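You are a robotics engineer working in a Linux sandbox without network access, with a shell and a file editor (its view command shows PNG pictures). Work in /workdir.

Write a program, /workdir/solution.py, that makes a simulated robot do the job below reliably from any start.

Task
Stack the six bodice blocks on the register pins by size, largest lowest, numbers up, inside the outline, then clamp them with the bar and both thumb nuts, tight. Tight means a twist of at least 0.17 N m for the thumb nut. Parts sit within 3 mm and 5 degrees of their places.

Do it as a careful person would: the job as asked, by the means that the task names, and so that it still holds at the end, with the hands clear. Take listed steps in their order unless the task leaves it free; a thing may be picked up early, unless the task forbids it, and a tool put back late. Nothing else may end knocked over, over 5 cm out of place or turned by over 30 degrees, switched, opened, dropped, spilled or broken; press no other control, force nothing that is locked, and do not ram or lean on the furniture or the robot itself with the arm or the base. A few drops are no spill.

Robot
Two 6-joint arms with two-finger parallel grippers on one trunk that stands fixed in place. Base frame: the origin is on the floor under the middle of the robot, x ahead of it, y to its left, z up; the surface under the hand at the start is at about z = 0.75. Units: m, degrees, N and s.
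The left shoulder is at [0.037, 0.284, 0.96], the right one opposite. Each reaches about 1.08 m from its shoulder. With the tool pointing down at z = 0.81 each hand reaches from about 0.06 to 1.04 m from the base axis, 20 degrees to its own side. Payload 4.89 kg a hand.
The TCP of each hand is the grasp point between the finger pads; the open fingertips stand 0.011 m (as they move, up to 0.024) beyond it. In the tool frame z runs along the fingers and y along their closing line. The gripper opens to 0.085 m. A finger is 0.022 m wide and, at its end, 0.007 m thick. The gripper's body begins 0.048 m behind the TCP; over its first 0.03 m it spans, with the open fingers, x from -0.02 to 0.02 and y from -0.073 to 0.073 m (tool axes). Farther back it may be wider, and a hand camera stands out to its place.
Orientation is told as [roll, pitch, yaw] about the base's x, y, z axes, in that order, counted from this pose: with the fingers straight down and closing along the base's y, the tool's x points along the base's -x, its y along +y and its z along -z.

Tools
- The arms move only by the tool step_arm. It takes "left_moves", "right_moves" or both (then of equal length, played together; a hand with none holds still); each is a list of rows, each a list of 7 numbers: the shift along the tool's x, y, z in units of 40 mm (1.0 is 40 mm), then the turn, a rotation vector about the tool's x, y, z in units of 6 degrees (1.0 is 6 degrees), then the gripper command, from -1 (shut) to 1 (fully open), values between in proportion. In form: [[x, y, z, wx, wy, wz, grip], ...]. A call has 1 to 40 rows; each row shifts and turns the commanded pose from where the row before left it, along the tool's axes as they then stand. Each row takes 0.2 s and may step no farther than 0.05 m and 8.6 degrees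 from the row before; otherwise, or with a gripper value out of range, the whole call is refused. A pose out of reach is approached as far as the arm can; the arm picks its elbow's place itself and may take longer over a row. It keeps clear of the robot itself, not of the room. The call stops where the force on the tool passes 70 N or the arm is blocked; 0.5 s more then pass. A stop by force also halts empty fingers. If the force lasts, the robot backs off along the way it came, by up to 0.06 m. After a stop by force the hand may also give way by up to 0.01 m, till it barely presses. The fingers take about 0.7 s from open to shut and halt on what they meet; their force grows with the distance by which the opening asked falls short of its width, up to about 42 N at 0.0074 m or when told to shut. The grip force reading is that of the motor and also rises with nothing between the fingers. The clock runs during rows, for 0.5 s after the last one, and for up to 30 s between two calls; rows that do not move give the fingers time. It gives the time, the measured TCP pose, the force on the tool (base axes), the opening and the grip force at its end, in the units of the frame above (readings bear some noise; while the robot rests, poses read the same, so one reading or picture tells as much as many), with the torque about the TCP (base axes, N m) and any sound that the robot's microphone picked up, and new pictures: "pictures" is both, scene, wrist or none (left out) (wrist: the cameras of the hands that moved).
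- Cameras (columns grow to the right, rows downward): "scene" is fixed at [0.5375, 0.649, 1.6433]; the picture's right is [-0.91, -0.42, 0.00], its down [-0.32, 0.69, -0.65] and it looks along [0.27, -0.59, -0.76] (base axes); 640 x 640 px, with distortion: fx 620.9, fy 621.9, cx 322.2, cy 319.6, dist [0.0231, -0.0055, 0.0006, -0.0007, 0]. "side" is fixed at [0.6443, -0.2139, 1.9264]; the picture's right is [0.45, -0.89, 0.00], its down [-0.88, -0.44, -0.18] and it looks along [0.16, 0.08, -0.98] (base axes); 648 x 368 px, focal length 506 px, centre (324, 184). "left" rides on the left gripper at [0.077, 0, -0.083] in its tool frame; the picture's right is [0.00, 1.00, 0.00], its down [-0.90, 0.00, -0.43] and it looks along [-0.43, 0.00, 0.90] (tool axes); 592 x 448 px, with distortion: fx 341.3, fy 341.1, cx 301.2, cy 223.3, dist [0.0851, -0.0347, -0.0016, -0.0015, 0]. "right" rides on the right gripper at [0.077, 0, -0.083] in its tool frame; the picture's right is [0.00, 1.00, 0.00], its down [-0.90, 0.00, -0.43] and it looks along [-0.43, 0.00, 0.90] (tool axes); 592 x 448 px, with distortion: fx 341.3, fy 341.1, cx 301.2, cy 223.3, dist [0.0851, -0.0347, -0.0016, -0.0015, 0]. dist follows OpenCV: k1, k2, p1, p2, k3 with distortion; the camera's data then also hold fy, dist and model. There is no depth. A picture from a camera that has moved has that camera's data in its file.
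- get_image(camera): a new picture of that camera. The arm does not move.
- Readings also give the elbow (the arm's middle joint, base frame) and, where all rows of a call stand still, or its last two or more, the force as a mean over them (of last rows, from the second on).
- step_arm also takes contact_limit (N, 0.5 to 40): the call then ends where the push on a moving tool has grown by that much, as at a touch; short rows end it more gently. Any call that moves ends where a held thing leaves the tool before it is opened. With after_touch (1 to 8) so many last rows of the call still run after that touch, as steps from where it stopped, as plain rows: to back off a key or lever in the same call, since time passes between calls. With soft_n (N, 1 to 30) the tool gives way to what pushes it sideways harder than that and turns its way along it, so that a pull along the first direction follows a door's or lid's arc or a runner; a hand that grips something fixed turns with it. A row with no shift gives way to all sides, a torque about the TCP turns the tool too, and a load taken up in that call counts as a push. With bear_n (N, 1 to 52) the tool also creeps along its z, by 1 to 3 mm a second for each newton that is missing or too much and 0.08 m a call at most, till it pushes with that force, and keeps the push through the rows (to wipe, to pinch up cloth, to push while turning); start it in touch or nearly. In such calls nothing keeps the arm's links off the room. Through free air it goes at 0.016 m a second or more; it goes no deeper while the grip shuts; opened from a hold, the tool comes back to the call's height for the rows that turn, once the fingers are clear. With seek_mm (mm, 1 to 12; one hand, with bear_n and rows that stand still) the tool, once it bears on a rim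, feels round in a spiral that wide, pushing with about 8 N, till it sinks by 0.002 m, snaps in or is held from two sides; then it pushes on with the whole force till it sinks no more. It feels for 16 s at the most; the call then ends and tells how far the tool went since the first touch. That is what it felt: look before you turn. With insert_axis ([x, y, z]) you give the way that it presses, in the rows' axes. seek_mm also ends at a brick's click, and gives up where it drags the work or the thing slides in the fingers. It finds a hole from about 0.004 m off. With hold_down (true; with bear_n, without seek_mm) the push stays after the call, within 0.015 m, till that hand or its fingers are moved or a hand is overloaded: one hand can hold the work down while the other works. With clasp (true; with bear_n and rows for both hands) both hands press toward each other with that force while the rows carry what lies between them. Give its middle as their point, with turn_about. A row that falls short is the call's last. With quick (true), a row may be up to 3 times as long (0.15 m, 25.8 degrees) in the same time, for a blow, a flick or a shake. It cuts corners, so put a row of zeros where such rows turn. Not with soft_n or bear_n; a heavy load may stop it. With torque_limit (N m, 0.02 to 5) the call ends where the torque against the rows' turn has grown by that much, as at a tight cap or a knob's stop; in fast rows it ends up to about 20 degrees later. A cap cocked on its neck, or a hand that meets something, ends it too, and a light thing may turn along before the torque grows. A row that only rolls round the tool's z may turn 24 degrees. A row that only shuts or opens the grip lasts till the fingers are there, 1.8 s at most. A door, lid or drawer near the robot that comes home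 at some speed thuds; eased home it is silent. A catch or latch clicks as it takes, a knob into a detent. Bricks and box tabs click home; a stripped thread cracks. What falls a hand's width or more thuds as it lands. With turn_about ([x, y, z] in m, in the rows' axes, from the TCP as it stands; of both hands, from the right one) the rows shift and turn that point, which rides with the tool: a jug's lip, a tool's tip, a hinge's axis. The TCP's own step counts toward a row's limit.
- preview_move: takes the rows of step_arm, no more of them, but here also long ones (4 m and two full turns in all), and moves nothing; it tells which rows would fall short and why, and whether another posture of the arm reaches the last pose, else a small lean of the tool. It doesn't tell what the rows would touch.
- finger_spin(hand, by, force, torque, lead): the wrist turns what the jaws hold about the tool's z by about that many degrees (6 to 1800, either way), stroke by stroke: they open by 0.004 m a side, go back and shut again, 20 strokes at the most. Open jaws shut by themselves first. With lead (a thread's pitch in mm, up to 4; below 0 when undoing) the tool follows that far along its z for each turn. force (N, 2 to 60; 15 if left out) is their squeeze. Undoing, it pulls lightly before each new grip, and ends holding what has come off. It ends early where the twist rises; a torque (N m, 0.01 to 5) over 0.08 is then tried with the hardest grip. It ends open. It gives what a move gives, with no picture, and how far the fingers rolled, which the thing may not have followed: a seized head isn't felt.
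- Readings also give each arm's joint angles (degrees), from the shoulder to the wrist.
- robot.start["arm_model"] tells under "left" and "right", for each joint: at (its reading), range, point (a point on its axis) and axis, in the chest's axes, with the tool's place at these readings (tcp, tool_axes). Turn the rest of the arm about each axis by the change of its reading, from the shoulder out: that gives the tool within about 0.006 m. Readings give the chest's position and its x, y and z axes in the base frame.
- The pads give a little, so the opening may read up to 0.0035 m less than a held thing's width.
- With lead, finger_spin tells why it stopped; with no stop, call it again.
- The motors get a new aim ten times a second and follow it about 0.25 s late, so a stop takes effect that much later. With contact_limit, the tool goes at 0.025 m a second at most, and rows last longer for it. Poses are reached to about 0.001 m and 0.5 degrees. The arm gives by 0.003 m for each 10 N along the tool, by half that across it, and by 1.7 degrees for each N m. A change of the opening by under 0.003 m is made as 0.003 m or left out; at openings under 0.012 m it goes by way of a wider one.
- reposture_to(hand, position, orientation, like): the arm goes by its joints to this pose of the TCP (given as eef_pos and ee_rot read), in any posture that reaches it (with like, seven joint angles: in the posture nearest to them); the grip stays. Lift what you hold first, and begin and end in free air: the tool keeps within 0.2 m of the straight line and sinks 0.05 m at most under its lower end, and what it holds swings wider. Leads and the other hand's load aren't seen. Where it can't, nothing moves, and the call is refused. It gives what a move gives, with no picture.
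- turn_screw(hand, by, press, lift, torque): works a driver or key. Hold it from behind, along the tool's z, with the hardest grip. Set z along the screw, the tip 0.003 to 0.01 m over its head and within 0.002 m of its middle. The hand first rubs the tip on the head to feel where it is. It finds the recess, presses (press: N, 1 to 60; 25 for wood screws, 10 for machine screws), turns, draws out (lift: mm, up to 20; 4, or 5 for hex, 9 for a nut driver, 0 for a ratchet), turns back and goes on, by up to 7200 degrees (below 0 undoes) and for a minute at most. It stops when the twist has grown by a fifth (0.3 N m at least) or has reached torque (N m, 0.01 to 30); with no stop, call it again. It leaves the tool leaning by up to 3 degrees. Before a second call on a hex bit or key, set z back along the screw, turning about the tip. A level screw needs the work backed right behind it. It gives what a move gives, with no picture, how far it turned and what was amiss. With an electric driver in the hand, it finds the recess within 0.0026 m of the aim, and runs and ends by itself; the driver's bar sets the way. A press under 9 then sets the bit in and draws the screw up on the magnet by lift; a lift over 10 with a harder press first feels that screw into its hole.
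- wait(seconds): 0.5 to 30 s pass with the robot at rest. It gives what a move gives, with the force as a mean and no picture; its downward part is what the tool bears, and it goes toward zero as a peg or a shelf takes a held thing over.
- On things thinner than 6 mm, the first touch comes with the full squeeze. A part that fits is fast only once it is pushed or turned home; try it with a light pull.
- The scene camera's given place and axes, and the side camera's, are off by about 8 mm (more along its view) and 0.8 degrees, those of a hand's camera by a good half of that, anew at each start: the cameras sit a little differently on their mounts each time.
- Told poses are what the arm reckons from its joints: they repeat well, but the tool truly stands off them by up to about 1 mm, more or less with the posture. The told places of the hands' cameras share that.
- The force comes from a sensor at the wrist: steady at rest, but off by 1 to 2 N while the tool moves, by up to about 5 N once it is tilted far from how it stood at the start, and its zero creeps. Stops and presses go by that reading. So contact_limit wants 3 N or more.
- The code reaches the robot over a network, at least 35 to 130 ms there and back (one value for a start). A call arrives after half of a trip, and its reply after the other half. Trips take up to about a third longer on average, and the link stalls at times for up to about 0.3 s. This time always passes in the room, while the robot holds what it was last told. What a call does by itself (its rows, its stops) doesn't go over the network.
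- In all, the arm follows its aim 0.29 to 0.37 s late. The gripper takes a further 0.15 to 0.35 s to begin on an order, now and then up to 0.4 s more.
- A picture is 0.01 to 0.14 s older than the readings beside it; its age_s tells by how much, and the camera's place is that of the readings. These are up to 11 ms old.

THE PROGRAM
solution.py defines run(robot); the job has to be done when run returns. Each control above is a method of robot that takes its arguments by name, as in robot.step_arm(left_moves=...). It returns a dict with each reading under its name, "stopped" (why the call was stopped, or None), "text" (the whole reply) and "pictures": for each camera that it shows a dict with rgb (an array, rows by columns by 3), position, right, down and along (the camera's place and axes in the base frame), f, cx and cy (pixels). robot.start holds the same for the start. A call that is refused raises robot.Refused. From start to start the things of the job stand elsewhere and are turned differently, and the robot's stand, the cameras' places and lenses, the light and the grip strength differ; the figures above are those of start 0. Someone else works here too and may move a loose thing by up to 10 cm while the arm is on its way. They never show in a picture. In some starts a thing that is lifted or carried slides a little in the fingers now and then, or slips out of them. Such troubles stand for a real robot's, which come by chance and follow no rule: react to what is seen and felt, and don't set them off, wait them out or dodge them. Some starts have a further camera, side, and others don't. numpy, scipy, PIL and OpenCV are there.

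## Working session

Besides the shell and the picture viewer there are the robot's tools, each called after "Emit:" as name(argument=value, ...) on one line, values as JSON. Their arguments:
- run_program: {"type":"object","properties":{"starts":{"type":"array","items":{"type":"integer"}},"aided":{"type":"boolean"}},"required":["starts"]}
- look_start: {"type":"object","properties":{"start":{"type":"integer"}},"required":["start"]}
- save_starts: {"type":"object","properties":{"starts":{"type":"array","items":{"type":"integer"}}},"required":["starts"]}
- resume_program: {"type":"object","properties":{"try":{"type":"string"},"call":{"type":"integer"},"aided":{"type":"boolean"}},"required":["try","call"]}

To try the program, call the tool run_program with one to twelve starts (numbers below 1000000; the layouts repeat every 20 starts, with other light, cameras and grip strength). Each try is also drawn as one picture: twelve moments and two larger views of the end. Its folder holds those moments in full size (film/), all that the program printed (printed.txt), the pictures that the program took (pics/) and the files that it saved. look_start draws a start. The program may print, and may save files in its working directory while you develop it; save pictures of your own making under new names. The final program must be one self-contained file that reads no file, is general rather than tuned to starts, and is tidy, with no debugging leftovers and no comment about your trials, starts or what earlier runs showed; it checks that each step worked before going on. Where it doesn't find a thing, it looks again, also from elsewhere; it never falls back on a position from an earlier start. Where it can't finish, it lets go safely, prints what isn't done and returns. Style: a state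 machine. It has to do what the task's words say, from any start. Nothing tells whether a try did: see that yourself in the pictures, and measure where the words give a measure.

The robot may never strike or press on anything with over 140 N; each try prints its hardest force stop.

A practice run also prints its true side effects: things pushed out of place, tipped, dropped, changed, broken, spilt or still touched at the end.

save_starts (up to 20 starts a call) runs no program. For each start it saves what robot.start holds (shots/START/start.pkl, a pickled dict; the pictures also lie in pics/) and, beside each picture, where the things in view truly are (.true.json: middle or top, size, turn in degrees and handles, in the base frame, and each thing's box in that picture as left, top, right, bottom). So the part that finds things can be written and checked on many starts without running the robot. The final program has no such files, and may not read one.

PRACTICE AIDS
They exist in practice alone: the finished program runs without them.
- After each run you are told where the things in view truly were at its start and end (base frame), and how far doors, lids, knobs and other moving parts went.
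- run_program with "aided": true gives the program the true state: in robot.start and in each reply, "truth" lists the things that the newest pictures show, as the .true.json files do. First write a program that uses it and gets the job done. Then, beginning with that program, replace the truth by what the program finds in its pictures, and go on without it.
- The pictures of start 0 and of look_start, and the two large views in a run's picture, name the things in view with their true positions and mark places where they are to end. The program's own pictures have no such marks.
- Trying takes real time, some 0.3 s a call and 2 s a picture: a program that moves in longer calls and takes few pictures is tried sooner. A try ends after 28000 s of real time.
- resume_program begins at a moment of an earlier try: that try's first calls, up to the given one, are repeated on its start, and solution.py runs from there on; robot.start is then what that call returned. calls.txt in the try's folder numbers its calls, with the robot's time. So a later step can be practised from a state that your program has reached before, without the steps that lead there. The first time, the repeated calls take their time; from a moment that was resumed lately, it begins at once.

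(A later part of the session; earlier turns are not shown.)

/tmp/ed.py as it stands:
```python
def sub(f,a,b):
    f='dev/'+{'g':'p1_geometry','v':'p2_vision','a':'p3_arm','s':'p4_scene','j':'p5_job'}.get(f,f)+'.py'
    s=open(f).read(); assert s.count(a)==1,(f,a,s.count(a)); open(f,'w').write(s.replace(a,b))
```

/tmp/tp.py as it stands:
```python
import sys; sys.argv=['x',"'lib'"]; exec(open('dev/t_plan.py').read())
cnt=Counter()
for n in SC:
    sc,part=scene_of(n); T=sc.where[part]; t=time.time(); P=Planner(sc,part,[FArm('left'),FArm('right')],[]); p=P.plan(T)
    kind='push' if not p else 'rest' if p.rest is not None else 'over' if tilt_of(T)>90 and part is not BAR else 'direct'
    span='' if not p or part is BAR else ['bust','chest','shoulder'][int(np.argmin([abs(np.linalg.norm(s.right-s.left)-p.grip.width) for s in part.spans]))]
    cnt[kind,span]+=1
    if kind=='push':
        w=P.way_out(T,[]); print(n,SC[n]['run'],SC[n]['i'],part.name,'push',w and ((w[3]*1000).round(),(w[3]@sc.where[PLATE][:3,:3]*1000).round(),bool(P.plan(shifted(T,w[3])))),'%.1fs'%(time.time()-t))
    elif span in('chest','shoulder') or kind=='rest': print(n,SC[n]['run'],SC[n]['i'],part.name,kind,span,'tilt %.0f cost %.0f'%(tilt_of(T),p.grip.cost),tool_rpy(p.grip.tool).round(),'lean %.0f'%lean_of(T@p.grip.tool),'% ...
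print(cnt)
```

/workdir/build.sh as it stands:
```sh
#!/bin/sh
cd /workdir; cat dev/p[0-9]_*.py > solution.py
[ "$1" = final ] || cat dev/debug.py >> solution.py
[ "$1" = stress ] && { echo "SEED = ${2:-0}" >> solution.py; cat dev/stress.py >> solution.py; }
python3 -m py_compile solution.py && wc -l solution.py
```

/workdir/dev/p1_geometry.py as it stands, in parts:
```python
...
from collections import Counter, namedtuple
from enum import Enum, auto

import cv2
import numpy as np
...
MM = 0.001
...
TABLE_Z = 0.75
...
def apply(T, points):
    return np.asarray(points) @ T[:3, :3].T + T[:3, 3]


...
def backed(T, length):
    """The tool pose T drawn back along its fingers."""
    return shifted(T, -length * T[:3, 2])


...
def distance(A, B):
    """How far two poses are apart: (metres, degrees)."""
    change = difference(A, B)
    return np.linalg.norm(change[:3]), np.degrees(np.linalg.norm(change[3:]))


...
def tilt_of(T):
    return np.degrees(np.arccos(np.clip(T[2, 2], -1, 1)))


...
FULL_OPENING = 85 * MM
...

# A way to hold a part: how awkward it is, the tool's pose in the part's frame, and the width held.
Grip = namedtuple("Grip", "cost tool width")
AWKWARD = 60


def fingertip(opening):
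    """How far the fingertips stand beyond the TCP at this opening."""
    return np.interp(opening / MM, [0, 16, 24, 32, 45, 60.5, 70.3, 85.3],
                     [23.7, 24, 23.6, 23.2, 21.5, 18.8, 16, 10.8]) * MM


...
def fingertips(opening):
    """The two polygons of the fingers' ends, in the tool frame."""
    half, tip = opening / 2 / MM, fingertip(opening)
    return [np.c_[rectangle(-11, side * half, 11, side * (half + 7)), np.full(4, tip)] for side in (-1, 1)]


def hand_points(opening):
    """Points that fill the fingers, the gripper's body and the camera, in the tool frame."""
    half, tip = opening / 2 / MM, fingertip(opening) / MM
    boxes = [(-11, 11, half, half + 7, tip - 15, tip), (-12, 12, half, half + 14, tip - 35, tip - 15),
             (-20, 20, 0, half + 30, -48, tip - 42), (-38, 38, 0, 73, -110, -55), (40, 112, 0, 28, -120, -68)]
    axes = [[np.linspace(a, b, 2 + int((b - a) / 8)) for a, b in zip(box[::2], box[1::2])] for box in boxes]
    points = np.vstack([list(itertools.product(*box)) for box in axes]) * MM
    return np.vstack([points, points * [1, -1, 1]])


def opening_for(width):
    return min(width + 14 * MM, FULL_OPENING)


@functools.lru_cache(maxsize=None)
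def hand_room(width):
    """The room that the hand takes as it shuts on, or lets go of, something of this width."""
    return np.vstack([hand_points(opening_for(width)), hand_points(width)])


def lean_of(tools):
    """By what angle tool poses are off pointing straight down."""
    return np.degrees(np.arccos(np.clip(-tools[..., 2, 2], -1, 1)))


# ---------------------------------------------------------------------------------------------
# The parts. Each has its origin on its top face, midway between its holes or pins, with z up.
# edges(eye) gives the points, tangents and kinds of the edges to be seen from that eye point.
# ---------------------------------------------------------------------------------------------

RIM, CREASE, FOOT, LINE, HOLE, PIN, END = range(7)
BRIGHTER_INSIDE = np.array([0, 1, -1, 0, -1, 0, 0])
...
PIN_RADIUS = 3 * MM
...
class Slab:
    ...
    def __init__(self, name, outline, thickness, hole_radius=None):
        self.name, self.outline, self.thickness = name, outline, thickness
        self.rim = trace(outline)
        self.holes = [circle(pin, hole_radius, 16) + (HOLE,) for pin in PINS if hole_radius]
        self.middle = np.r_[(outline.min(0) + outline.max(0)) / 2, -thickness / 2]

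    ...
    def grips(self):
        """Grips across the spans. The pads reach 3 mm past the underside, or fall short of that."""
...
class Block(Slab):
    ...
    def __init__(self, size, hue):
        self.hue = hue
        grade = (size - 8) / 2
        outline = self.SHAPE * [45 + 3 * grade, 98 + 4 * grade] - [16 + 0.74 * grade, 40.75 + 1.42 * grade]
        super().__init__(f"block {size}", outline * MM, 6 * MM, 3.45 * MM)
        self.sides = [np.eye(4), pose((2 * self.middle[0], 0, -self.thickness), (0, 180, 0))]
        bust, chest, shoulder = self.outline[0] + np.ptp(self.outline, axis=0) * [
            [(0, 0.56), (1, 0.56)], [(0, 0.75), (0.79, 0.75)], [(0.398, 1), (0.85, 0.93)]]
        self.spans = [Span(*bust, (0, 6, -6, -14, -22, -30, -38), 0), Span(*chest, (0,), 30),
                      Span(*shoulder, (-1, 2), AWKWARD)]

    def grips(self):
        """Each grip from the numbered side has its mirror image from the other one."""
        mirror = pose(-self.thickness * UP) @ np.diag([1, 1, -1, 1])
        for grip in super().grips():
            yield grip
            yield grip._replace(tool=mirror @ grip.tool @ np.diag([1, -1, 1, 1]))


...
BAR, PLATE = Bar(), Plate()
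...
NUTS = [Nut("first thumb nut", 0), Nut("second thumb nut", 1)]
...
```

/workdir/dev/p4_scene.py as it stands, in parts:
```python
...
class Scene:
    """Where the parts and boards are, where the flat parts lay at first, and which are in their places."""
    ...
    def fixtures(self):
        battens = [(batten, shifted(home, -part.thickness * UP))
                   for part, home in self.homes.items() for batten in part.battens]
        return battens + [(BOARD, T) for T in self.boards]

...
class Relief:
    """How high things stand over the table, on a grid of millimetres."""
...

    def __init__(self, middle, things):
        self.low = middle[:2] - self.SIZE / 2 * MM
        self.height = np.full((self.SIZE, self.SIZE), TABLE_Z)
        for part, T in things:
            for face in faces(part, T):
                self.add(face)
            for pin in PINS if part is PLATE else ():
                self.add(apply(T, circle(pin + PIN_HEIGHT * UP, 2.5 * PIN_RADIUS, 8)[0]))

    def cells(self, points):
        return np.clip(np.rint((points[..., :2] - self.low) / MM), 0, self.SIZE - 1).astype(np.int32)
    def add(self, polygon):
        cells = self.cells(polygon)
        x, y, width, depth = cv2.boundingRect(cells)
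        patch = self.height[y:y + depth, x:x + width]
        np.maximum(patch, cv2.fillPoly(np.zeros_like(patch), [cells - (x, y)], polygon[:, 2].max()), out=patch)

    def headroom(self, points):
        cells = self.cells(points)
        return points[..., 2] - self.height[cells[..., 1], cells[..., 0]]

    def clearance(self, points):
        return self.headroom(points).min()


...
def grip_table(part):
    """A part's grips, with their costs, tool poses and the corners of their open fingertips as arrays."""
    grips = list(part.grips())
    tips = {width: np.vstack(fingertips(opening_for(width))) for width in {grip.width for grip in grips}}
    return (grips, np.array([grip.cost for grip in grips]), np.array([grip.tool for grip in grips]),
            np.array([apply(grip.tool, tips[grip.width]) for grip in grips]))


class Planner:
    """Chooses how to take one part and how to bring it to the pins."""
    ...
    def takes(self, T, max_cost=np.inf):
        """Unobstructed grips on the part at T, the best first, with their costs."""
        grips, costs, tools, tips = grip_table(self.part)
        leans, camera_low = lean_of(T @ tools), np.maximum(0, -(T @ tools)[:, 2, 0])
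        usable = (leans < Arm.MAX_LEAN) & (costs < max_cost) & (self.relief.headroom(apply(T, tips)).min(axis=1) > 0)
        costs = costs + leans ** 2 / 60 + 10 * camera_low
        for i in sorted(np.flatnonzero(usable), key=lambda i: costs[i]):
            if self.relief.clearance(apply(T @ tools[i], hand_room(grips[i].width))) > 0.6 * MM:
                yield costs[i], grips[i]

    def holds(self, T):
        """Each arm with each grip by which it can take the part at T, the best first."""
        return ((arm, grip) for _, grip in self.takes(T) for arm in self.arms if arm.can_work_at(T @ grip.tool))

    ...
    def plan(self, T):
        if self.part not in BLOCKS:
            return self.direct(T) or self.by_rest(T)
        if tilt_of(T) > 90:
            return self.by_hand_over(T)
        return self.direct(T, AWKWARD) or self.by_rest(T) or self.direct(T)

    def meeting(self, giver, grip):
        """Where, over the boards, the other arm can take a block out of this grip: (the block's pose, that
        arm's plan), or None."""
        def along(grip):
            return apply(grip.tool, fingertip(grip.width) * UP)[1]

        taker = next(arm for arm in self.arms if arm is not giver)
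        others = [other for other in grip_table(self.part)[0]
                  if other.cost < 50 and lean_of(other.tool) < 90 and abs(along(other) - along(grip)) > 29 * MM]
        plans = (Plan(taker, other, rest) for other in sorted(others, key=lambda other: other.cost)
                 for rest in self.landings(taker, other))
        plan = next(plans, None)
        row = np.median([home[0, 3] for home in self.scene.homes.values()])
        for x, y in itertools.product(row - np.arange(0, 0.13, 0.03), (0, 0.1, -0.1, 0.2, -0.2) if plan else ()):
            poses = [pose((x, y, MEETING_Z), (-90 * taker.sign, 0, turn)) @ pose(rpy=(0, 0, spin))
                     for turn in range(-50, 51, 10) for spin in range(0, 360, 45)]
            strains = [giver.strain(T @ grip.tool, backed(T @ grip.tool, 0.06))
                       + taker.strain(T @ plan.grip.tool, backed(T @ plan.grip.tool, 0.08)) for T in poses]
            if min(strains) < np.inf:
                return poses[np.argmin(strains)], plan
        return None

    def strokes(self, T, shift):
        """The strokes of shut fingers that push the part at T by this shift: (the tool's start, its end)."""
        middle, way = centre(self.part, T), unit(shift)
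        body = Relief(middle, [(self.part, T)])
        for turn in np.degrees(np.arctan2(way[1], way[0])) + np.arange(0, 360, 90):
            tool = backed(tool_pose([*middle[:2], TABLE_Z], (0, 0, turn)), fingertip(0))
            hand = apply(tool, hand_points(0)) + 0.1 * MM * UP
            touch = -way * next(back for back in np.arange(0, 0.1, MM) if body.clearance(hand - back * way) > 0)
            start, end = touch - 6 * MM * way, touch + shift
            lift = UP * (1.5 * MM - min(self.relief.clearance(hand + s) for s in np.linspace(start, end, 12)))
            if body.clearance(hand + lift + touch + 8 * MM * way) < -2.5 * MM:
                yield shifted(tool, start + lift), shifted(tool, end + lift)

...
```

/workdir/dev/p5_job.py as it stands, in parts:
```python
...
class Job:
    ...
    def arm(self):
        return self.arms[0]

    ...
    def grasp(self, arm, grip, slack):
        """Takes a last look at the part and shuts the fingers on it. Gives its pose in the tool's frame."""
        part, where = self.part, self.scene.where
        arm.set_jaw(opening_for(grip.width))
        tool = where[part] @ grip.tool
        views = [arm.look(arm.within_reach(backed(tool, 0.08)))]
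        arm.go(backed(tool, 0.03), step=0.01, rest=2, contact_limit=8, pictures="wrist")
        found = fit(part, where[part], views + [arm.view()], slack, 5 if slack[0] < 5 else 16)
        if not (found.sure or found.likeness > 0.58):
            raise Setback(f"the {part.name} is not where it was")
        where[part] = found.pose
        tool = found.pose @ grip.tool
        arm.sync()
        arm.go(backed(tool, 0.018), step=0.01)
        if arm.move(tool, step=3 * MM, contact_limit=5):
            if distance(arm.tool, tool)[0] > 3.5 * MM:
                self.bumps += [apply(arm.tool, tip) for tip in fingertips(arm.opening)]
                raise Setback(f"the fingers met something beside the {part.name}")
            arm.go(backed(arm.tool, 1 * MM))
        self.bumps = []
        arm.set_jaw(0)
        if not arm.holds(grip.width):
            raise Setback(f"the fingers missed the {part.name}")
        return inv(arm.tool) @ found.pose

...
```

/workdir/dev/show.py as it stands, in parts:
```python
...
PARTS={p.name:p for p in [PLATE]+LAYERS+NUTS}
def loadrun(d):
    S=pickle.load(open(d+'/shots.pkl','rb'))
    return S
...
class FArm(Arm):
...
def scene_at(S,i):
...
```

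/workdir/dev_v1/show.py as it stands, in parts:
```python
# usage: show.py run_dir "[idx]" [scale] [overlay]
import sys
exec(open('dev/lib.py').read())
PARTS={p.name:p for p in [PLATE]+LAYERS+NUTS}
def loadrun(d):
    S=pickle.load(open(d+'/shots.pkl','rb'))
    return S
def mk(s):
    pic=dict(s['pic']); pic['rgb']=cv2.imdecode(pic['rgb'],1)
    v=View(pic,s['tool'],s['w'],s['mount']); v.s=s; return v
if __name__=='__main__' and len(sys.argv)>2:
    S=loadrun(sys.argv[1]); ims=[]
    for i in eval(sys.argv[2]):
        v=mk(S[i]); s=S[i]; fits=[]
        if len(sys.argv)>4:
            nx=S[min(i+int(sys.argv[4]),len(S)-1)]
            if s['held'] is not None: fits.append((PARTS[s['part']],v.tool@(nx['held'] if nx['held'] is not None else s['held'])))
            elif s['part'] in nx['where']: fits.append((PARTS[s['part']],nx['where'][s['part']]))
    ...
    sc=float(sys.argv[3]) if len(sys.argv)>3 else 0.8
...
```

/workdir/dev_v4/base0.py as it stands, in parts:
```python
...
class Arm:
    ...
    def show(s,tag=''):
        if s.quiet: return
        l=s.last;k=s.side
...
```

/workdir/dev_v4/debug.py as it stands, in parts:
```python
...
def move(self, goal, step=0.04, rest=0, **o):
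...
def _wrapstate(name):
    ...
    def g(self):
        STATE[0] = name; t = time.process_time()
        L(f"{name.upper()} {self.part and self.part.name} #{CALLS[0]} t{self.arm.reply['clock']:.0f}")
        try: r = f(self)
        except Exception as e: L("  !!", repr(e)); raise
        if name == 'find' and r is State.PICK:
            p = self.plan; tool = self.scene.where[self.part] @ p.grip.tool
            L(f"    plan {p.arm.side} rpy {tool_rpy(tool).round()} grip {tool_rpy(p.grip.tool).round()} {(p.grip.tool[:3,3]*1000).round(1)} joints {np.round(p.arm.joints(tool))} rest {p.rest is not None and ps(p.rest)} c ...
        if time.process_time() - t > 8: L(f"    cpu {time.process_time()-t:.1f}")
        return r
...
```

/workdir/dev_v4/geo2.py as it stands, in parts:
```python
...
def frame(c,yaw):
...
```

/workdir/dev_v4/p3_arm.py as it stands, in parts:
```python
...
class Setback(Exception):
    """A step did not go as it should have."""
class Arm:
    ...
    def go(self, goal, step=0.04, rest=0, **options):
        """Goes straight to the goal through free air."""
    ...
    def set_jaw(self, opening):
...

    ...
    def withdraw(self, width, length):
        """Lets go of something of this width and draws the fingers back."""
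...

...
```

View /workdir/v/a.png

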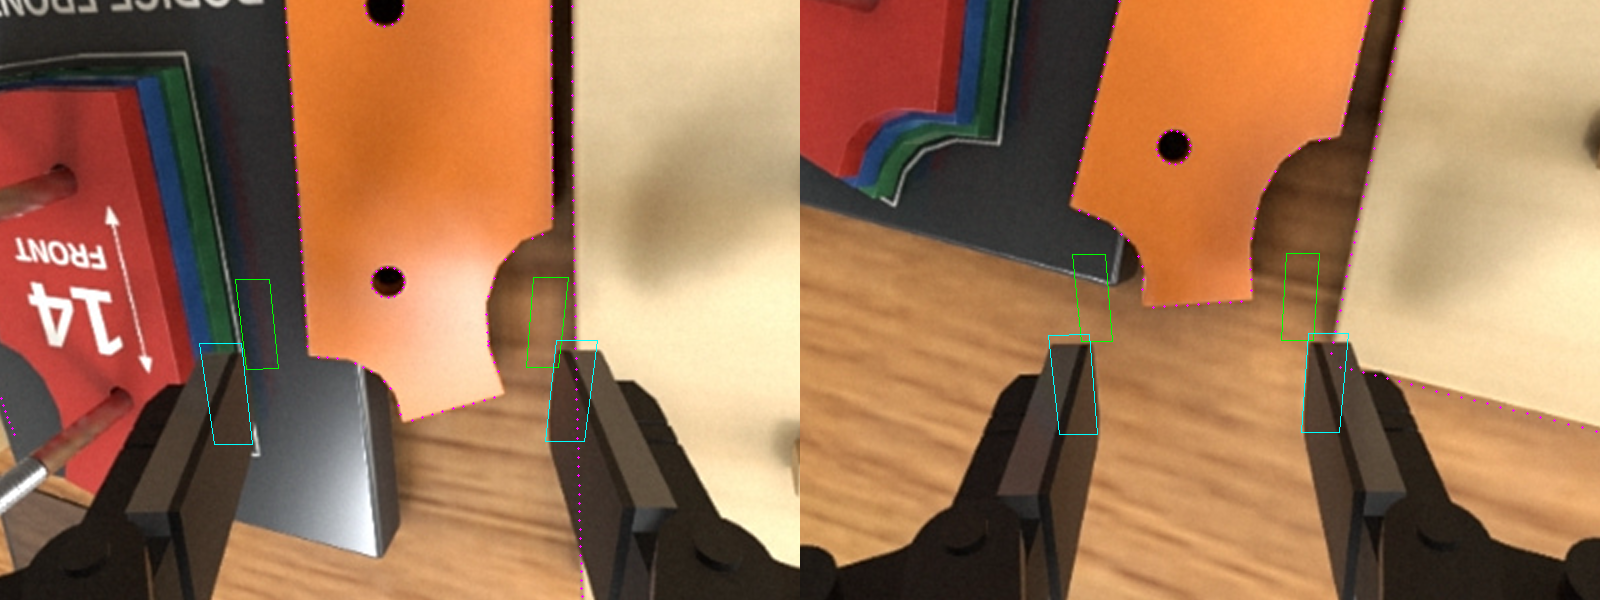

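```bash
cd /workdir && grep -n "opening_for\|hand_room\|withdraw\|bumps" dev/p*.py dev/show.py dev/debug.py dev/stress.py | cut -c1-170
```

```text
dev/p1_geometry.py:152:def opening_for(width):
dev/p1_geometry.py:157:def hand_room(width):
dev/p1_geometry.py:159:    return np.vstack([hand_points(opening_for(width)), hand_points(width)])
dev/p3_arm.py:157:    def withdraw(self, width, length):
dev/p3_arm.py:159:        self.set_jaw(opening_for(width))
dev/p4_scene.py:184:    tips = {width: np.vstack(fingertips(opening_for(width))) for width in {grip.width for grip in grips}}
dev/p4_scene.py:192:    def __init__(self, scene, part, arms, bumps):
dev/p4_scene.py:193:        """arms lists the working arm first. bumps are patches where the fingers have met something unknown."""
dev/p4_scene.py:196:        for bump in bumps:
dev/p4_scene.py:231:            hand = apply(berth @ turn @ grip.tool, hand_room(grip.width))
dev/p4_scene.py:239:        tools, hand = self.rests @ grip.tool, hand_room(grip.width)
dev/p4_scene.py:253:            if self.relief.clearance(apply(T @ tools[i], hand_room(grips[i].width))) > 0.6 * MM:
dev/p5_job.py:43:        self.bumps = []                 # where the fingers met something on their way to the part
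dev/p5_job.py:159:        arm.set_jaw(opening_for(grip.width))
dev/p5_job.py:172:                self.bumps += [apply(arm.tool, tip) for tip in fingertips(arm.opening)]
dev/p5_job.py:175:        self.bumps = []
dev/p5_job.py:187:        self.arm.withdraw(self.plan.grip.width, 0.015)
dev/p5_job.py:233:        self.planner = Planner(scene, part, self.arms, self.bumps)
dev/p5_job.py:241:        self.bumps, way_out = [], self.planner.way_out(where[part], blocked)
dev/p5_job.py:289:            idle.withdraw(idle.opening, 0.06)
dev/p5_job.py:401:        arm.set_jaw(opening_for(nut.width))
```

```bash
cd /workdir && cat > /tmp/e10.py <<'EOF'
exec(open('/tmp/ed.py').read())
sub('g','''
# A way to hold a part: how awkward it is, the tool's pose in the part's frame, and the width held.
Grip = namedtuple("Grip", "cost tool width")
AWKWARD = 60
''','''PLAY, LEAST_PLAY = 14 * MM, 7 * MM
AWKWARD = 60


class Grip(NamedTuple):
    """A way to hold a part."""
    cost: float             # how awkward it is
    tool: np.ndarray        # the tool's pose in the part's frame
    width: float
    play: float = PLAY      # how much wider the fingers open

    @property
    def opening(self):
        return min(self.width + self.play, FULL_OPENING)

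    @property
    def room(self):
        """The room that the hand takes as it shuts or lets go."""
        return np.vstack([hand_points(self.opening), hand_points(self.width)])
''')
sub('g','from enum import Enum, auto\n','from enum import Enum, auto\nfrom typing import NamedTuple\n')
s=open('dev/p1_geometry.py').read()
a=s.index('def hand_points('); b=s.index('def lean_of(')
new='''@functools.lru_cache(maxsize=None)
def hand_points(opening):
    """Points that fill the fingers, the gripper's body and the camera, in the tool frame."""
    def fill(spacing, *box):
        axes = [np.linspace(a, b, 2 + int((b - a) / spacing)) for a, b in zip(box[::2], box[1::2])]
        return np.array(list(itertools.product(*axes))) * MM

    half, tip = opening / 2 / MM, fingertip(opening) / MM
    points = np.vstack([fill(3, -11, 11, half, half + 7, tip - 15, tip),
                        fill(6, -12, 12, half, half + 14, tip - 35, tip - 15),
                        fill(10, -20, 20, 0, half + 30, -48, tip - 42),
                        fill(10, -38, 38, 0, 73, -110, -55),
                        fill(10, 40, 112, 0, 28, -120, -68)])
    return np.vstack([points, points * [1, -1, 1]])


'''
open('dev/p1_geometry.py','w').write(s[:a]+new+s[b:])
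sub('g','[(0.398, 1), (0.85, 0.93)]]','[(0.38, 1), (0.865, 0.925)]]')
sub('a','''    def withdraw(self, width, length):
        """Lets go of something of this width and draws the fingers back."""
        self.set_jaw(opening_for(width))
''','''    def withdraw(self, opening, length):
        """Lets go and draws the fingers back."""
        self.set_jaw(opening)
''')
sub('s','''    def __init__(self, middle, things):
        self.low = middle[:2] - self.SIZE / 2 * MM
        self.height = np.full((self.SIZE, self.SIZE), TABLE_Z)
''','''    def __init__(self, middle, things, patches=(), margin=0):
        """things are (part, pose) pairs and patches polygons. All are widened by the margin, in millimetres."""
        self.low = middle[:2] - self.SIZE / 2 * MM
        self.height = np.full((self.SIZE, self.SIZE), TABLE_Z)
        for patch in patches:
            self.add(patch)
''')
sub('s','''2.5 * PIN_RADIUS, 8)[0]))
''','''2.5 * PIN_RADIUS, 8)[0]))
        self.height = cv2.dilate(self.height, cv2.getStructuringElement(cv2.MORPH_ELLIPSE, (2 * margin + 1,) * 2))
''')
sub('s','''    grips = list(part.grips())
    tips = {width: np.vstack(fingertips(opening_for(width))) for width in {grip.width for grip in grips}}
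''','''    grips = list(part.grips())
    grips += [grip._replace(cost=grip.cost + 15, play=LEAST_PLAY) for grip in grips]
    tips = {opening: np.vstack(fingertips(opening)) for opening in {grip.opening for grip in grips}}
''')
sub('s','tips[grip.width]','tips[grip.opening]')
sub('s','''    def __init__(self, scene, part, arms, bumps):
        """arms lists the working arm first. bumps are patches where the fingers have met something unknown."""
        self.scene, self.part, self.arms = scene, part, arms
        self.relief = Relief(scene.where[PLATE][:3, 3], scene.things(part) + scene.fixtures())
        for bump in bumps:
            self.relief.add(bump)
''','''    def __init__(self, scene, part, arms, bumps, margin):
        """arms lists the working arm first. bumps are patches where the fingers have met something unknown.
        On their way to the part the fingers keep margin millimetres clear of everything."""
        self.scene, self.part, self.arms = scene, part, arms
        middle, things = scene.where[PLATE][:3, 3], scene.things(part) + scene.fixtures()
        self.relief, self.padded = Relief(middle, things), Relief(middle, things, bumps, margin)
''')
sub('s','apply(berth @ turn @ grip.tool, hand_room(grip.width))','apply(berth @ turn @ grip.tool, grip.room)')
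sub('s','self.rests @ grip.tool, hand_room(grip.width)','self.rests @ grip.tool, grip.room')
sub('s','(self.relief.headroom(apply(T, tips))','(self.padded.headroom(apply(T, tips))')
sub('s','self.relief.clearance(apply(T @ tools[i], hand_room(grips[i].width))) > 0.6 * MM','self.padded.clearance(apply(T @ tools[i], grips[i].room)) > 0.6 * MM')
sub('s','min(self.relief.clearance(hand + s) for s in','min(self.padded.clearance(hand + s) for s in')
sub('s','if other.cost < 50 and lean_of(other.tool) < 90 and abs(along(other) - along(grip)) > 29 * MM]','if other.cost < 50 and other.play == PLAY and lean_of(other.tool) < 90\n                  and abs(along(other) - along(grip)) > 29 * MM]')
sub('j','''        self.bumps = []                 # where the fingers met something on their way to the part
''','''        self.bumps = []                 # where the fingers stood when they failed to take the part
        self.fumbles = 0                # how often in a row they have failed
''')
sub('j','arm.set_jaw(opening_for(grip.width))','arm.set_jaw(grip.opening)')
sub('j','''        if arm.move(tool, step=3 * MM, contact_limit=5):
            if distance(arm.tool, tool)[0] > 3.5 * MM:
                self.bumps += [apply(arm.tool, tip) for tip in fingertips(arm.opening)]
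                raise Setback(f"the fingers met something beside the {part.name}")
            arm.go(backed(arm.tool, 1 * MM))
        self.bumps = []
        arm.set_jaw(0)
        if not arm.holds(grip.width):
            raise Setback(f"the fingers missed the {part.name}")
''','''        touched = arm.move(tool, step=3 * MM, contact_limit=5)
        self.bumps += [apply(arm.tool, tip) for tip in fingertips(arm.opening)]
        self.fumbles += 1
        if touched:
            if distance(arm.tool, tool)[0] > 3.5 * MM:
                raise Setback(f"the fingers met something beside the {part.name}")
            arm.go(backed(arm.tool, 1 * MM))
        arm.set_jaw(0)
        if not arm.holds(grip.width):
            raise Setback(f"the fingers missed the {part.name}")
        self.bumps, self.fumbles = [], 0
''')
sub('j','self.arm.withdraw(self.plan.grip.width, 0.015)','self.arm.withdraw(self.plan.grip.opening, 0.015)')
sub('j','Planner(scene, part, self.arms, self.bumps)','Planner(scene, part, self.arms, self.bumps, 2 + min(self.fumbles, 2))')
sub('j','idle.withdraw(idle.opening, 0.06)','idle.withdraw(min(idle.opening + PLAY, FULL_OPENING), 0.06)')
sub('j','arm.set_jaw(opening_for(nut.width))','arm.set_jaw(nut.width + PLAY)')
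sub('show',"[FArm('left'),FArm('right')],[])","[FArm('left'),FArm('right')],[],2)")
sub('debug',"""{(p.grip.tool[:3,3]*1000).round(1)} joints""","""{(p.grip.tool[:3,3]*1000).round(1)} w {p.grip.width*1000:.0f}+{p.grip.play*1000:.0f} c {p.grip.cost:.0f} joints""")
EOF
python3 /tmp/e10.py; sed -i "s/FArm('right')\],\[\])/FArm('right')],[],2)/" /tmp/tp.py dev/t_plan.py; sed -i "s/'tilt %.0f cost %.0f'%(tilt_of(T),p.grip.cost)/'tilt %.0f cost %.0f play %.0f'%(tilt_of(T),p.grip.cost,p.grip.play*1000)/" /tmp/tp.py; python3 /tmp/tp.py | cut -c1-130 | grep "push\|over\|Counter"
```

```text
1 025_start146 61 block 12 over shoulder tilt 173 cost 96 play 7 [173.  -8.  72.] lean 3 0.5s
2 025_start146 76 block 12 over shoulder tilt 173 cost 97 play 7 [ 180.   -8. -108.] lean 15 0.2s
3 025_start146 91 block 12 over shoulder tilt 173 cost 96 play 7 [173.  -8.  72.] lean 3 0.1s
4 025_start146 136 block 12 over shoulder tilt 173 cost 97 play 7 [ 180.   -8. -108.] lean 15 0.2s
5 025_start146 181 block 12 over shoulder tilt 173 cost 85 play 7 [ 180.   -8. -108.] lean 15 0.2s
7 027_start200 31 block 18 push (array([45.,  0.,  0.]), array([-3., 45.,  0.]), True) 1.4s
8 027_start200 34 block 18 push (array([45.,  0.,  0.]), array([-3., 45.,  0.]), True) 1.3s
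14 027_start200 107 block 10 push (array([-39.,  23.,   0.]), array([-20., -40.,  -0.]), True) 2.0s
27 027_start202 166 clamp bar push (array([-44.,  -8.,   0.]), array([  8., -44.,   0.]), True) 0.4s
49 027_start214 76 block 14 push (array([25., -4.,  0.]), array([ -3., -25.,  -0.]), True) 3.1s
61 028_start207 145 block 8 push (array([23.,  9.,  0.]), array([-9., 23.,  0.]), True) 0.8s
83 028_start215 129 block 8 push (array([44., -8.,  0.]), array([ -4., -45.,  -0.]), True) 1.7s
85 028_start215 147 clamp bar push (array([-25.,   0.,   0.]), array([-2., 25.,  0.]), True) 0.3s
93 028_start218 114 block 8 push (array([23.,  9.,  0.]), array([-9., 23., -0.]), True) 0.8s
98 028_start218 246 clamp bar push (array([44.,  8.,  0.]), array([-8., 44.,  0.]), True) 0.4s
99 028_start218 261 clamp bar push (array([45.,  0.,  0.]), array([-0., 45.,  0.]), False) 0.4s
100 028_start218 276 clamp bar push (array([45.,  0.,  0.]), array([-0., 45.,  0.]), False) 0.4s
101 028_start218 321 clamp bar push (array([45.,  0.,  0.]), array([-0., 45.,  0.]), False) 0.4s
102 028_start218 366 clamp bar push (array([45.,  0.,  0.]), array([ 0., 45.,  0.]), False) 0.4s
106 031_start201 70 block 18 push (array([44., -8.,  0.]), array([ 2., 45.,  0.]), True) 1.0s
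107 031_start201 115 block 18 push (array([25.,  0.,  0.]), array([-3., 25.,  0.]), True) 1.0s
149 031_start217 34 block 18 push (array([45.,  0.,  0.]), array([-2., 45.,  0.]), True) 0.6s
150 031_start217 37 block 18 push (array([-25.,   4.,   0.]), array([ -3., -25.,  -0.]), True) 3.8s
155 031_start217 98 block 12 over chest tilt 158 cost 53 play 7 [180.  -4.  90.] lean 22 0.1s
156 031_start217 101 block 12 over chest tilt 154 cost 42 play 14 [-173.    0.   90.] lean 19 0.1s
157 031_start217 116 block 12 over chest tilt 154 cost 42 play 14 [-173.    0.   90.] lean 19 0.1s
158 031_start217 137 block 12 over chest tilt 158 cost 53 play 7 [180.  -4.  90.] lean 22 0.1s
159 031_start217 146 block 12 over chest tilt 158 cost 47 play 7 [180.   0. -90.] lean 22 0.1s
Counter({('direct', 'bust'): 54, ('rest', 'shoulder'): 30, ('push', ''): 18, ('rest', 'chest'): 17, ('direct', ''): 12, ('over', '
```

```bash
cd /workdir && cat > /tmp/tn.py <<'EOF'
import sys; sys.argv=sys.argv[:1]; exec(open('dev/show.py').read())
cnt=Counter()
for run in sorted(glob.glob('runs/02[25-8]_*')+glob.glob('runs/031_*')):
    try: S=loadrun(run); sc0=scene_at(S,next(i for i,s in enumerate(S) if s['tag']=='find'))
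    except Exception as e: continue
    for i,s in enumerate(S):
        if s['tag']=='pick' and S[i-1]['tag']=='find' and (PARTS[s['part']] in NUTS or run[5:8] in ('025',)):
            sc=Scene(); sc.where={PARTS[k]:T for k,T in s['where'].items()}; sc.placed=[PARTS[k] for k in s['placed']]; sc.homes=sc0.homes; sc.boards=sc0.boards
            part=PARTS[s['part']]; T=sc.where[part]; out=[]; t=time.time()
            for m in (0,2):
                p=Planner(sc,part,[FArm('left'),FArm('right')],[],m).plan(T); out.append(p and (round(p.grip.cost),round(p.grip.play*1000),p.rest is not None,round(float(lean_of(T@p.grip.tool)))))
            cnt[out[0]==out[1]]+=1
            if out[0]!=out[1] or time.time()-t>6: print(run[5:],i,part.name,'tilt %.0f'%tilt_of(T),out,'%.1f'%(time.time()-t))
print(cnt)
EOF
timeout 570 python3 /tmp/tn.py
```

```text
025_start124 89 clamp bar tilt 1 [(0, 14, False, 1), (4, 14, False, 1)] 0.2
025_start124 117 second thumb nut tilt 2 [(3, 14, False, 2), (7, 14, False, 2)] 0.2
025_start130 89 clamp bar tilt 0 [(0, 14, False, 0), (4, 14, False, 0)] 0.1
025_start143 89 clamp bar tilt 1 [(0, 14, False, 1), (2, 14, False, 1)] 0.1
027_start205 199 first thumb nut tilt 43 [(7, 14, False, 28), (13, 14, False, 20)] 0.2
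028_start215 161 first thumb nut tilt 50 [(11, 14, False, 28), (13, 14, False, 28)] 0.3
028_start215 176 first thumb nut tilt 180 [(86, 14, True, 52), None] 0.9
Counter({True: 154, False: 7})
```

```bash
cd /workdir && python3 dev/resume.py runs/031_start217 98 "block 12"
```

```text
1876 solution.py
```

Emit:
resume_program(try="runs/031_start217", call=268)

```text
start 217: the program ran to its end; ended at 813 s after 84 calls; force stops 0; side effects: none; picture: runs/035_start217/film.png
truly, at the start (base frame, m): register plate middle [0.677, 0.185, 0.785], turned -92.0 degrees; bodice block middle [0.689, 0.435, 0.77], turned -93.0 degrees; bodice block middle [0.679, 0.05, 0.77], turned -92.0 degrees; bodice block middle [0.687, 0.347, 0.77], turned -89.0 degrees; bodice block middle [0.677, -0.134, 0.77], turned -91.0 degrees; bodice block middle [0.686, 0.532, 0.77], turned -88.0 degrees; bodice block middle [0.676, -0.038, 0.77], turned -87.0 degrees; clamp bar middle [0.581, 0.397, 0.771], turned 0.0 degrees; thumb nut middle [0.559, 0.25, 0.757], turned -127.0 degrees; thumb nut middle [0.533, -0.024, 0.759], turned -57.0 degrees; binding reel middle [0.691, -0.242, 0.786], turned 0.0 degrees; top rail middle [0.588, -0.325, 0.772], turned -90.0 degrees; binding reel middle [0.691, -0.296, 0.786], turned 0.0 degrees; nut parts board middle [0.648, -0.042, 0.758], turned -90.0 degrees; bar parts board middle [0.657, 0.437, 0.758], turned -90.0 degrees; binding reel middle [0.691, -0.35, 0.786], turned 0.0 degrees
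truly, at the end (base frame, m): register plate middle [0.677, 0.185, 0.785], turned -92.0 degrees; bodice block middle [0.684, 0.185, 0.769], turned -93.0 degrees; bodice block middle [0.683, 0.185, 0.775], turned -92.0 degrees; bodice block middle [0.683, 0.186, 0.781], turned -92.0 degrees; bodice block middle [0.682, 0.187, 0.787], turned -92.0 degrees; bodice block middle [0.686, 0.531, 0.77], turned -88.0 degrees; bodice block middle [0.676, -0.038, 0.77], turned -87.0 degrees; clamp bar middle [0.581, 0.397, 0.771], turned 0.0 degrees; thumb nut middle [0.559, 0.25, 0.757], turned -127.0 degrees; thumb nut middle [0.533, -0.024, 0.759], turned -57.0 degrees; nut parts board middle [0.648, -0.042, 0.758], turned -90.0 degrees; bar parts board middle [0.657, 0.436, 0.758], turned -90.0 degrees; end knob middle [0.588, -0.468, 0.769], turned -90.0 degrees; binding reel middle [0.691, -0.458, 0.786], turned 0.0 degrees; top rail middle [0.588, -0.325, 0.772], turned -90.0 degrees; binding reel middle [0.691, -0.404, 0.786], turned 0.0 degrees
pick: the right arm did not get there: stopped in row 3 (right hand): the held thing left the tool; the commanded pose is now the measured one
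Not done: the block 10 is not in place; the block 8 is not in place; the clamp bar is not in place; the first thumb nut is not in place; the second thumb nut is not in place; the first thumb nut is not tight; the second thumb nut is not tight
```

```bash
cd /workdir && rm -rf runs/03[2-5]*/pics; rm -rf dev_v4; mkdir dev_v4; cp dev/p*.py dev_v4/; ./build.sh stress 5
```

```text
1902 solution.py
```

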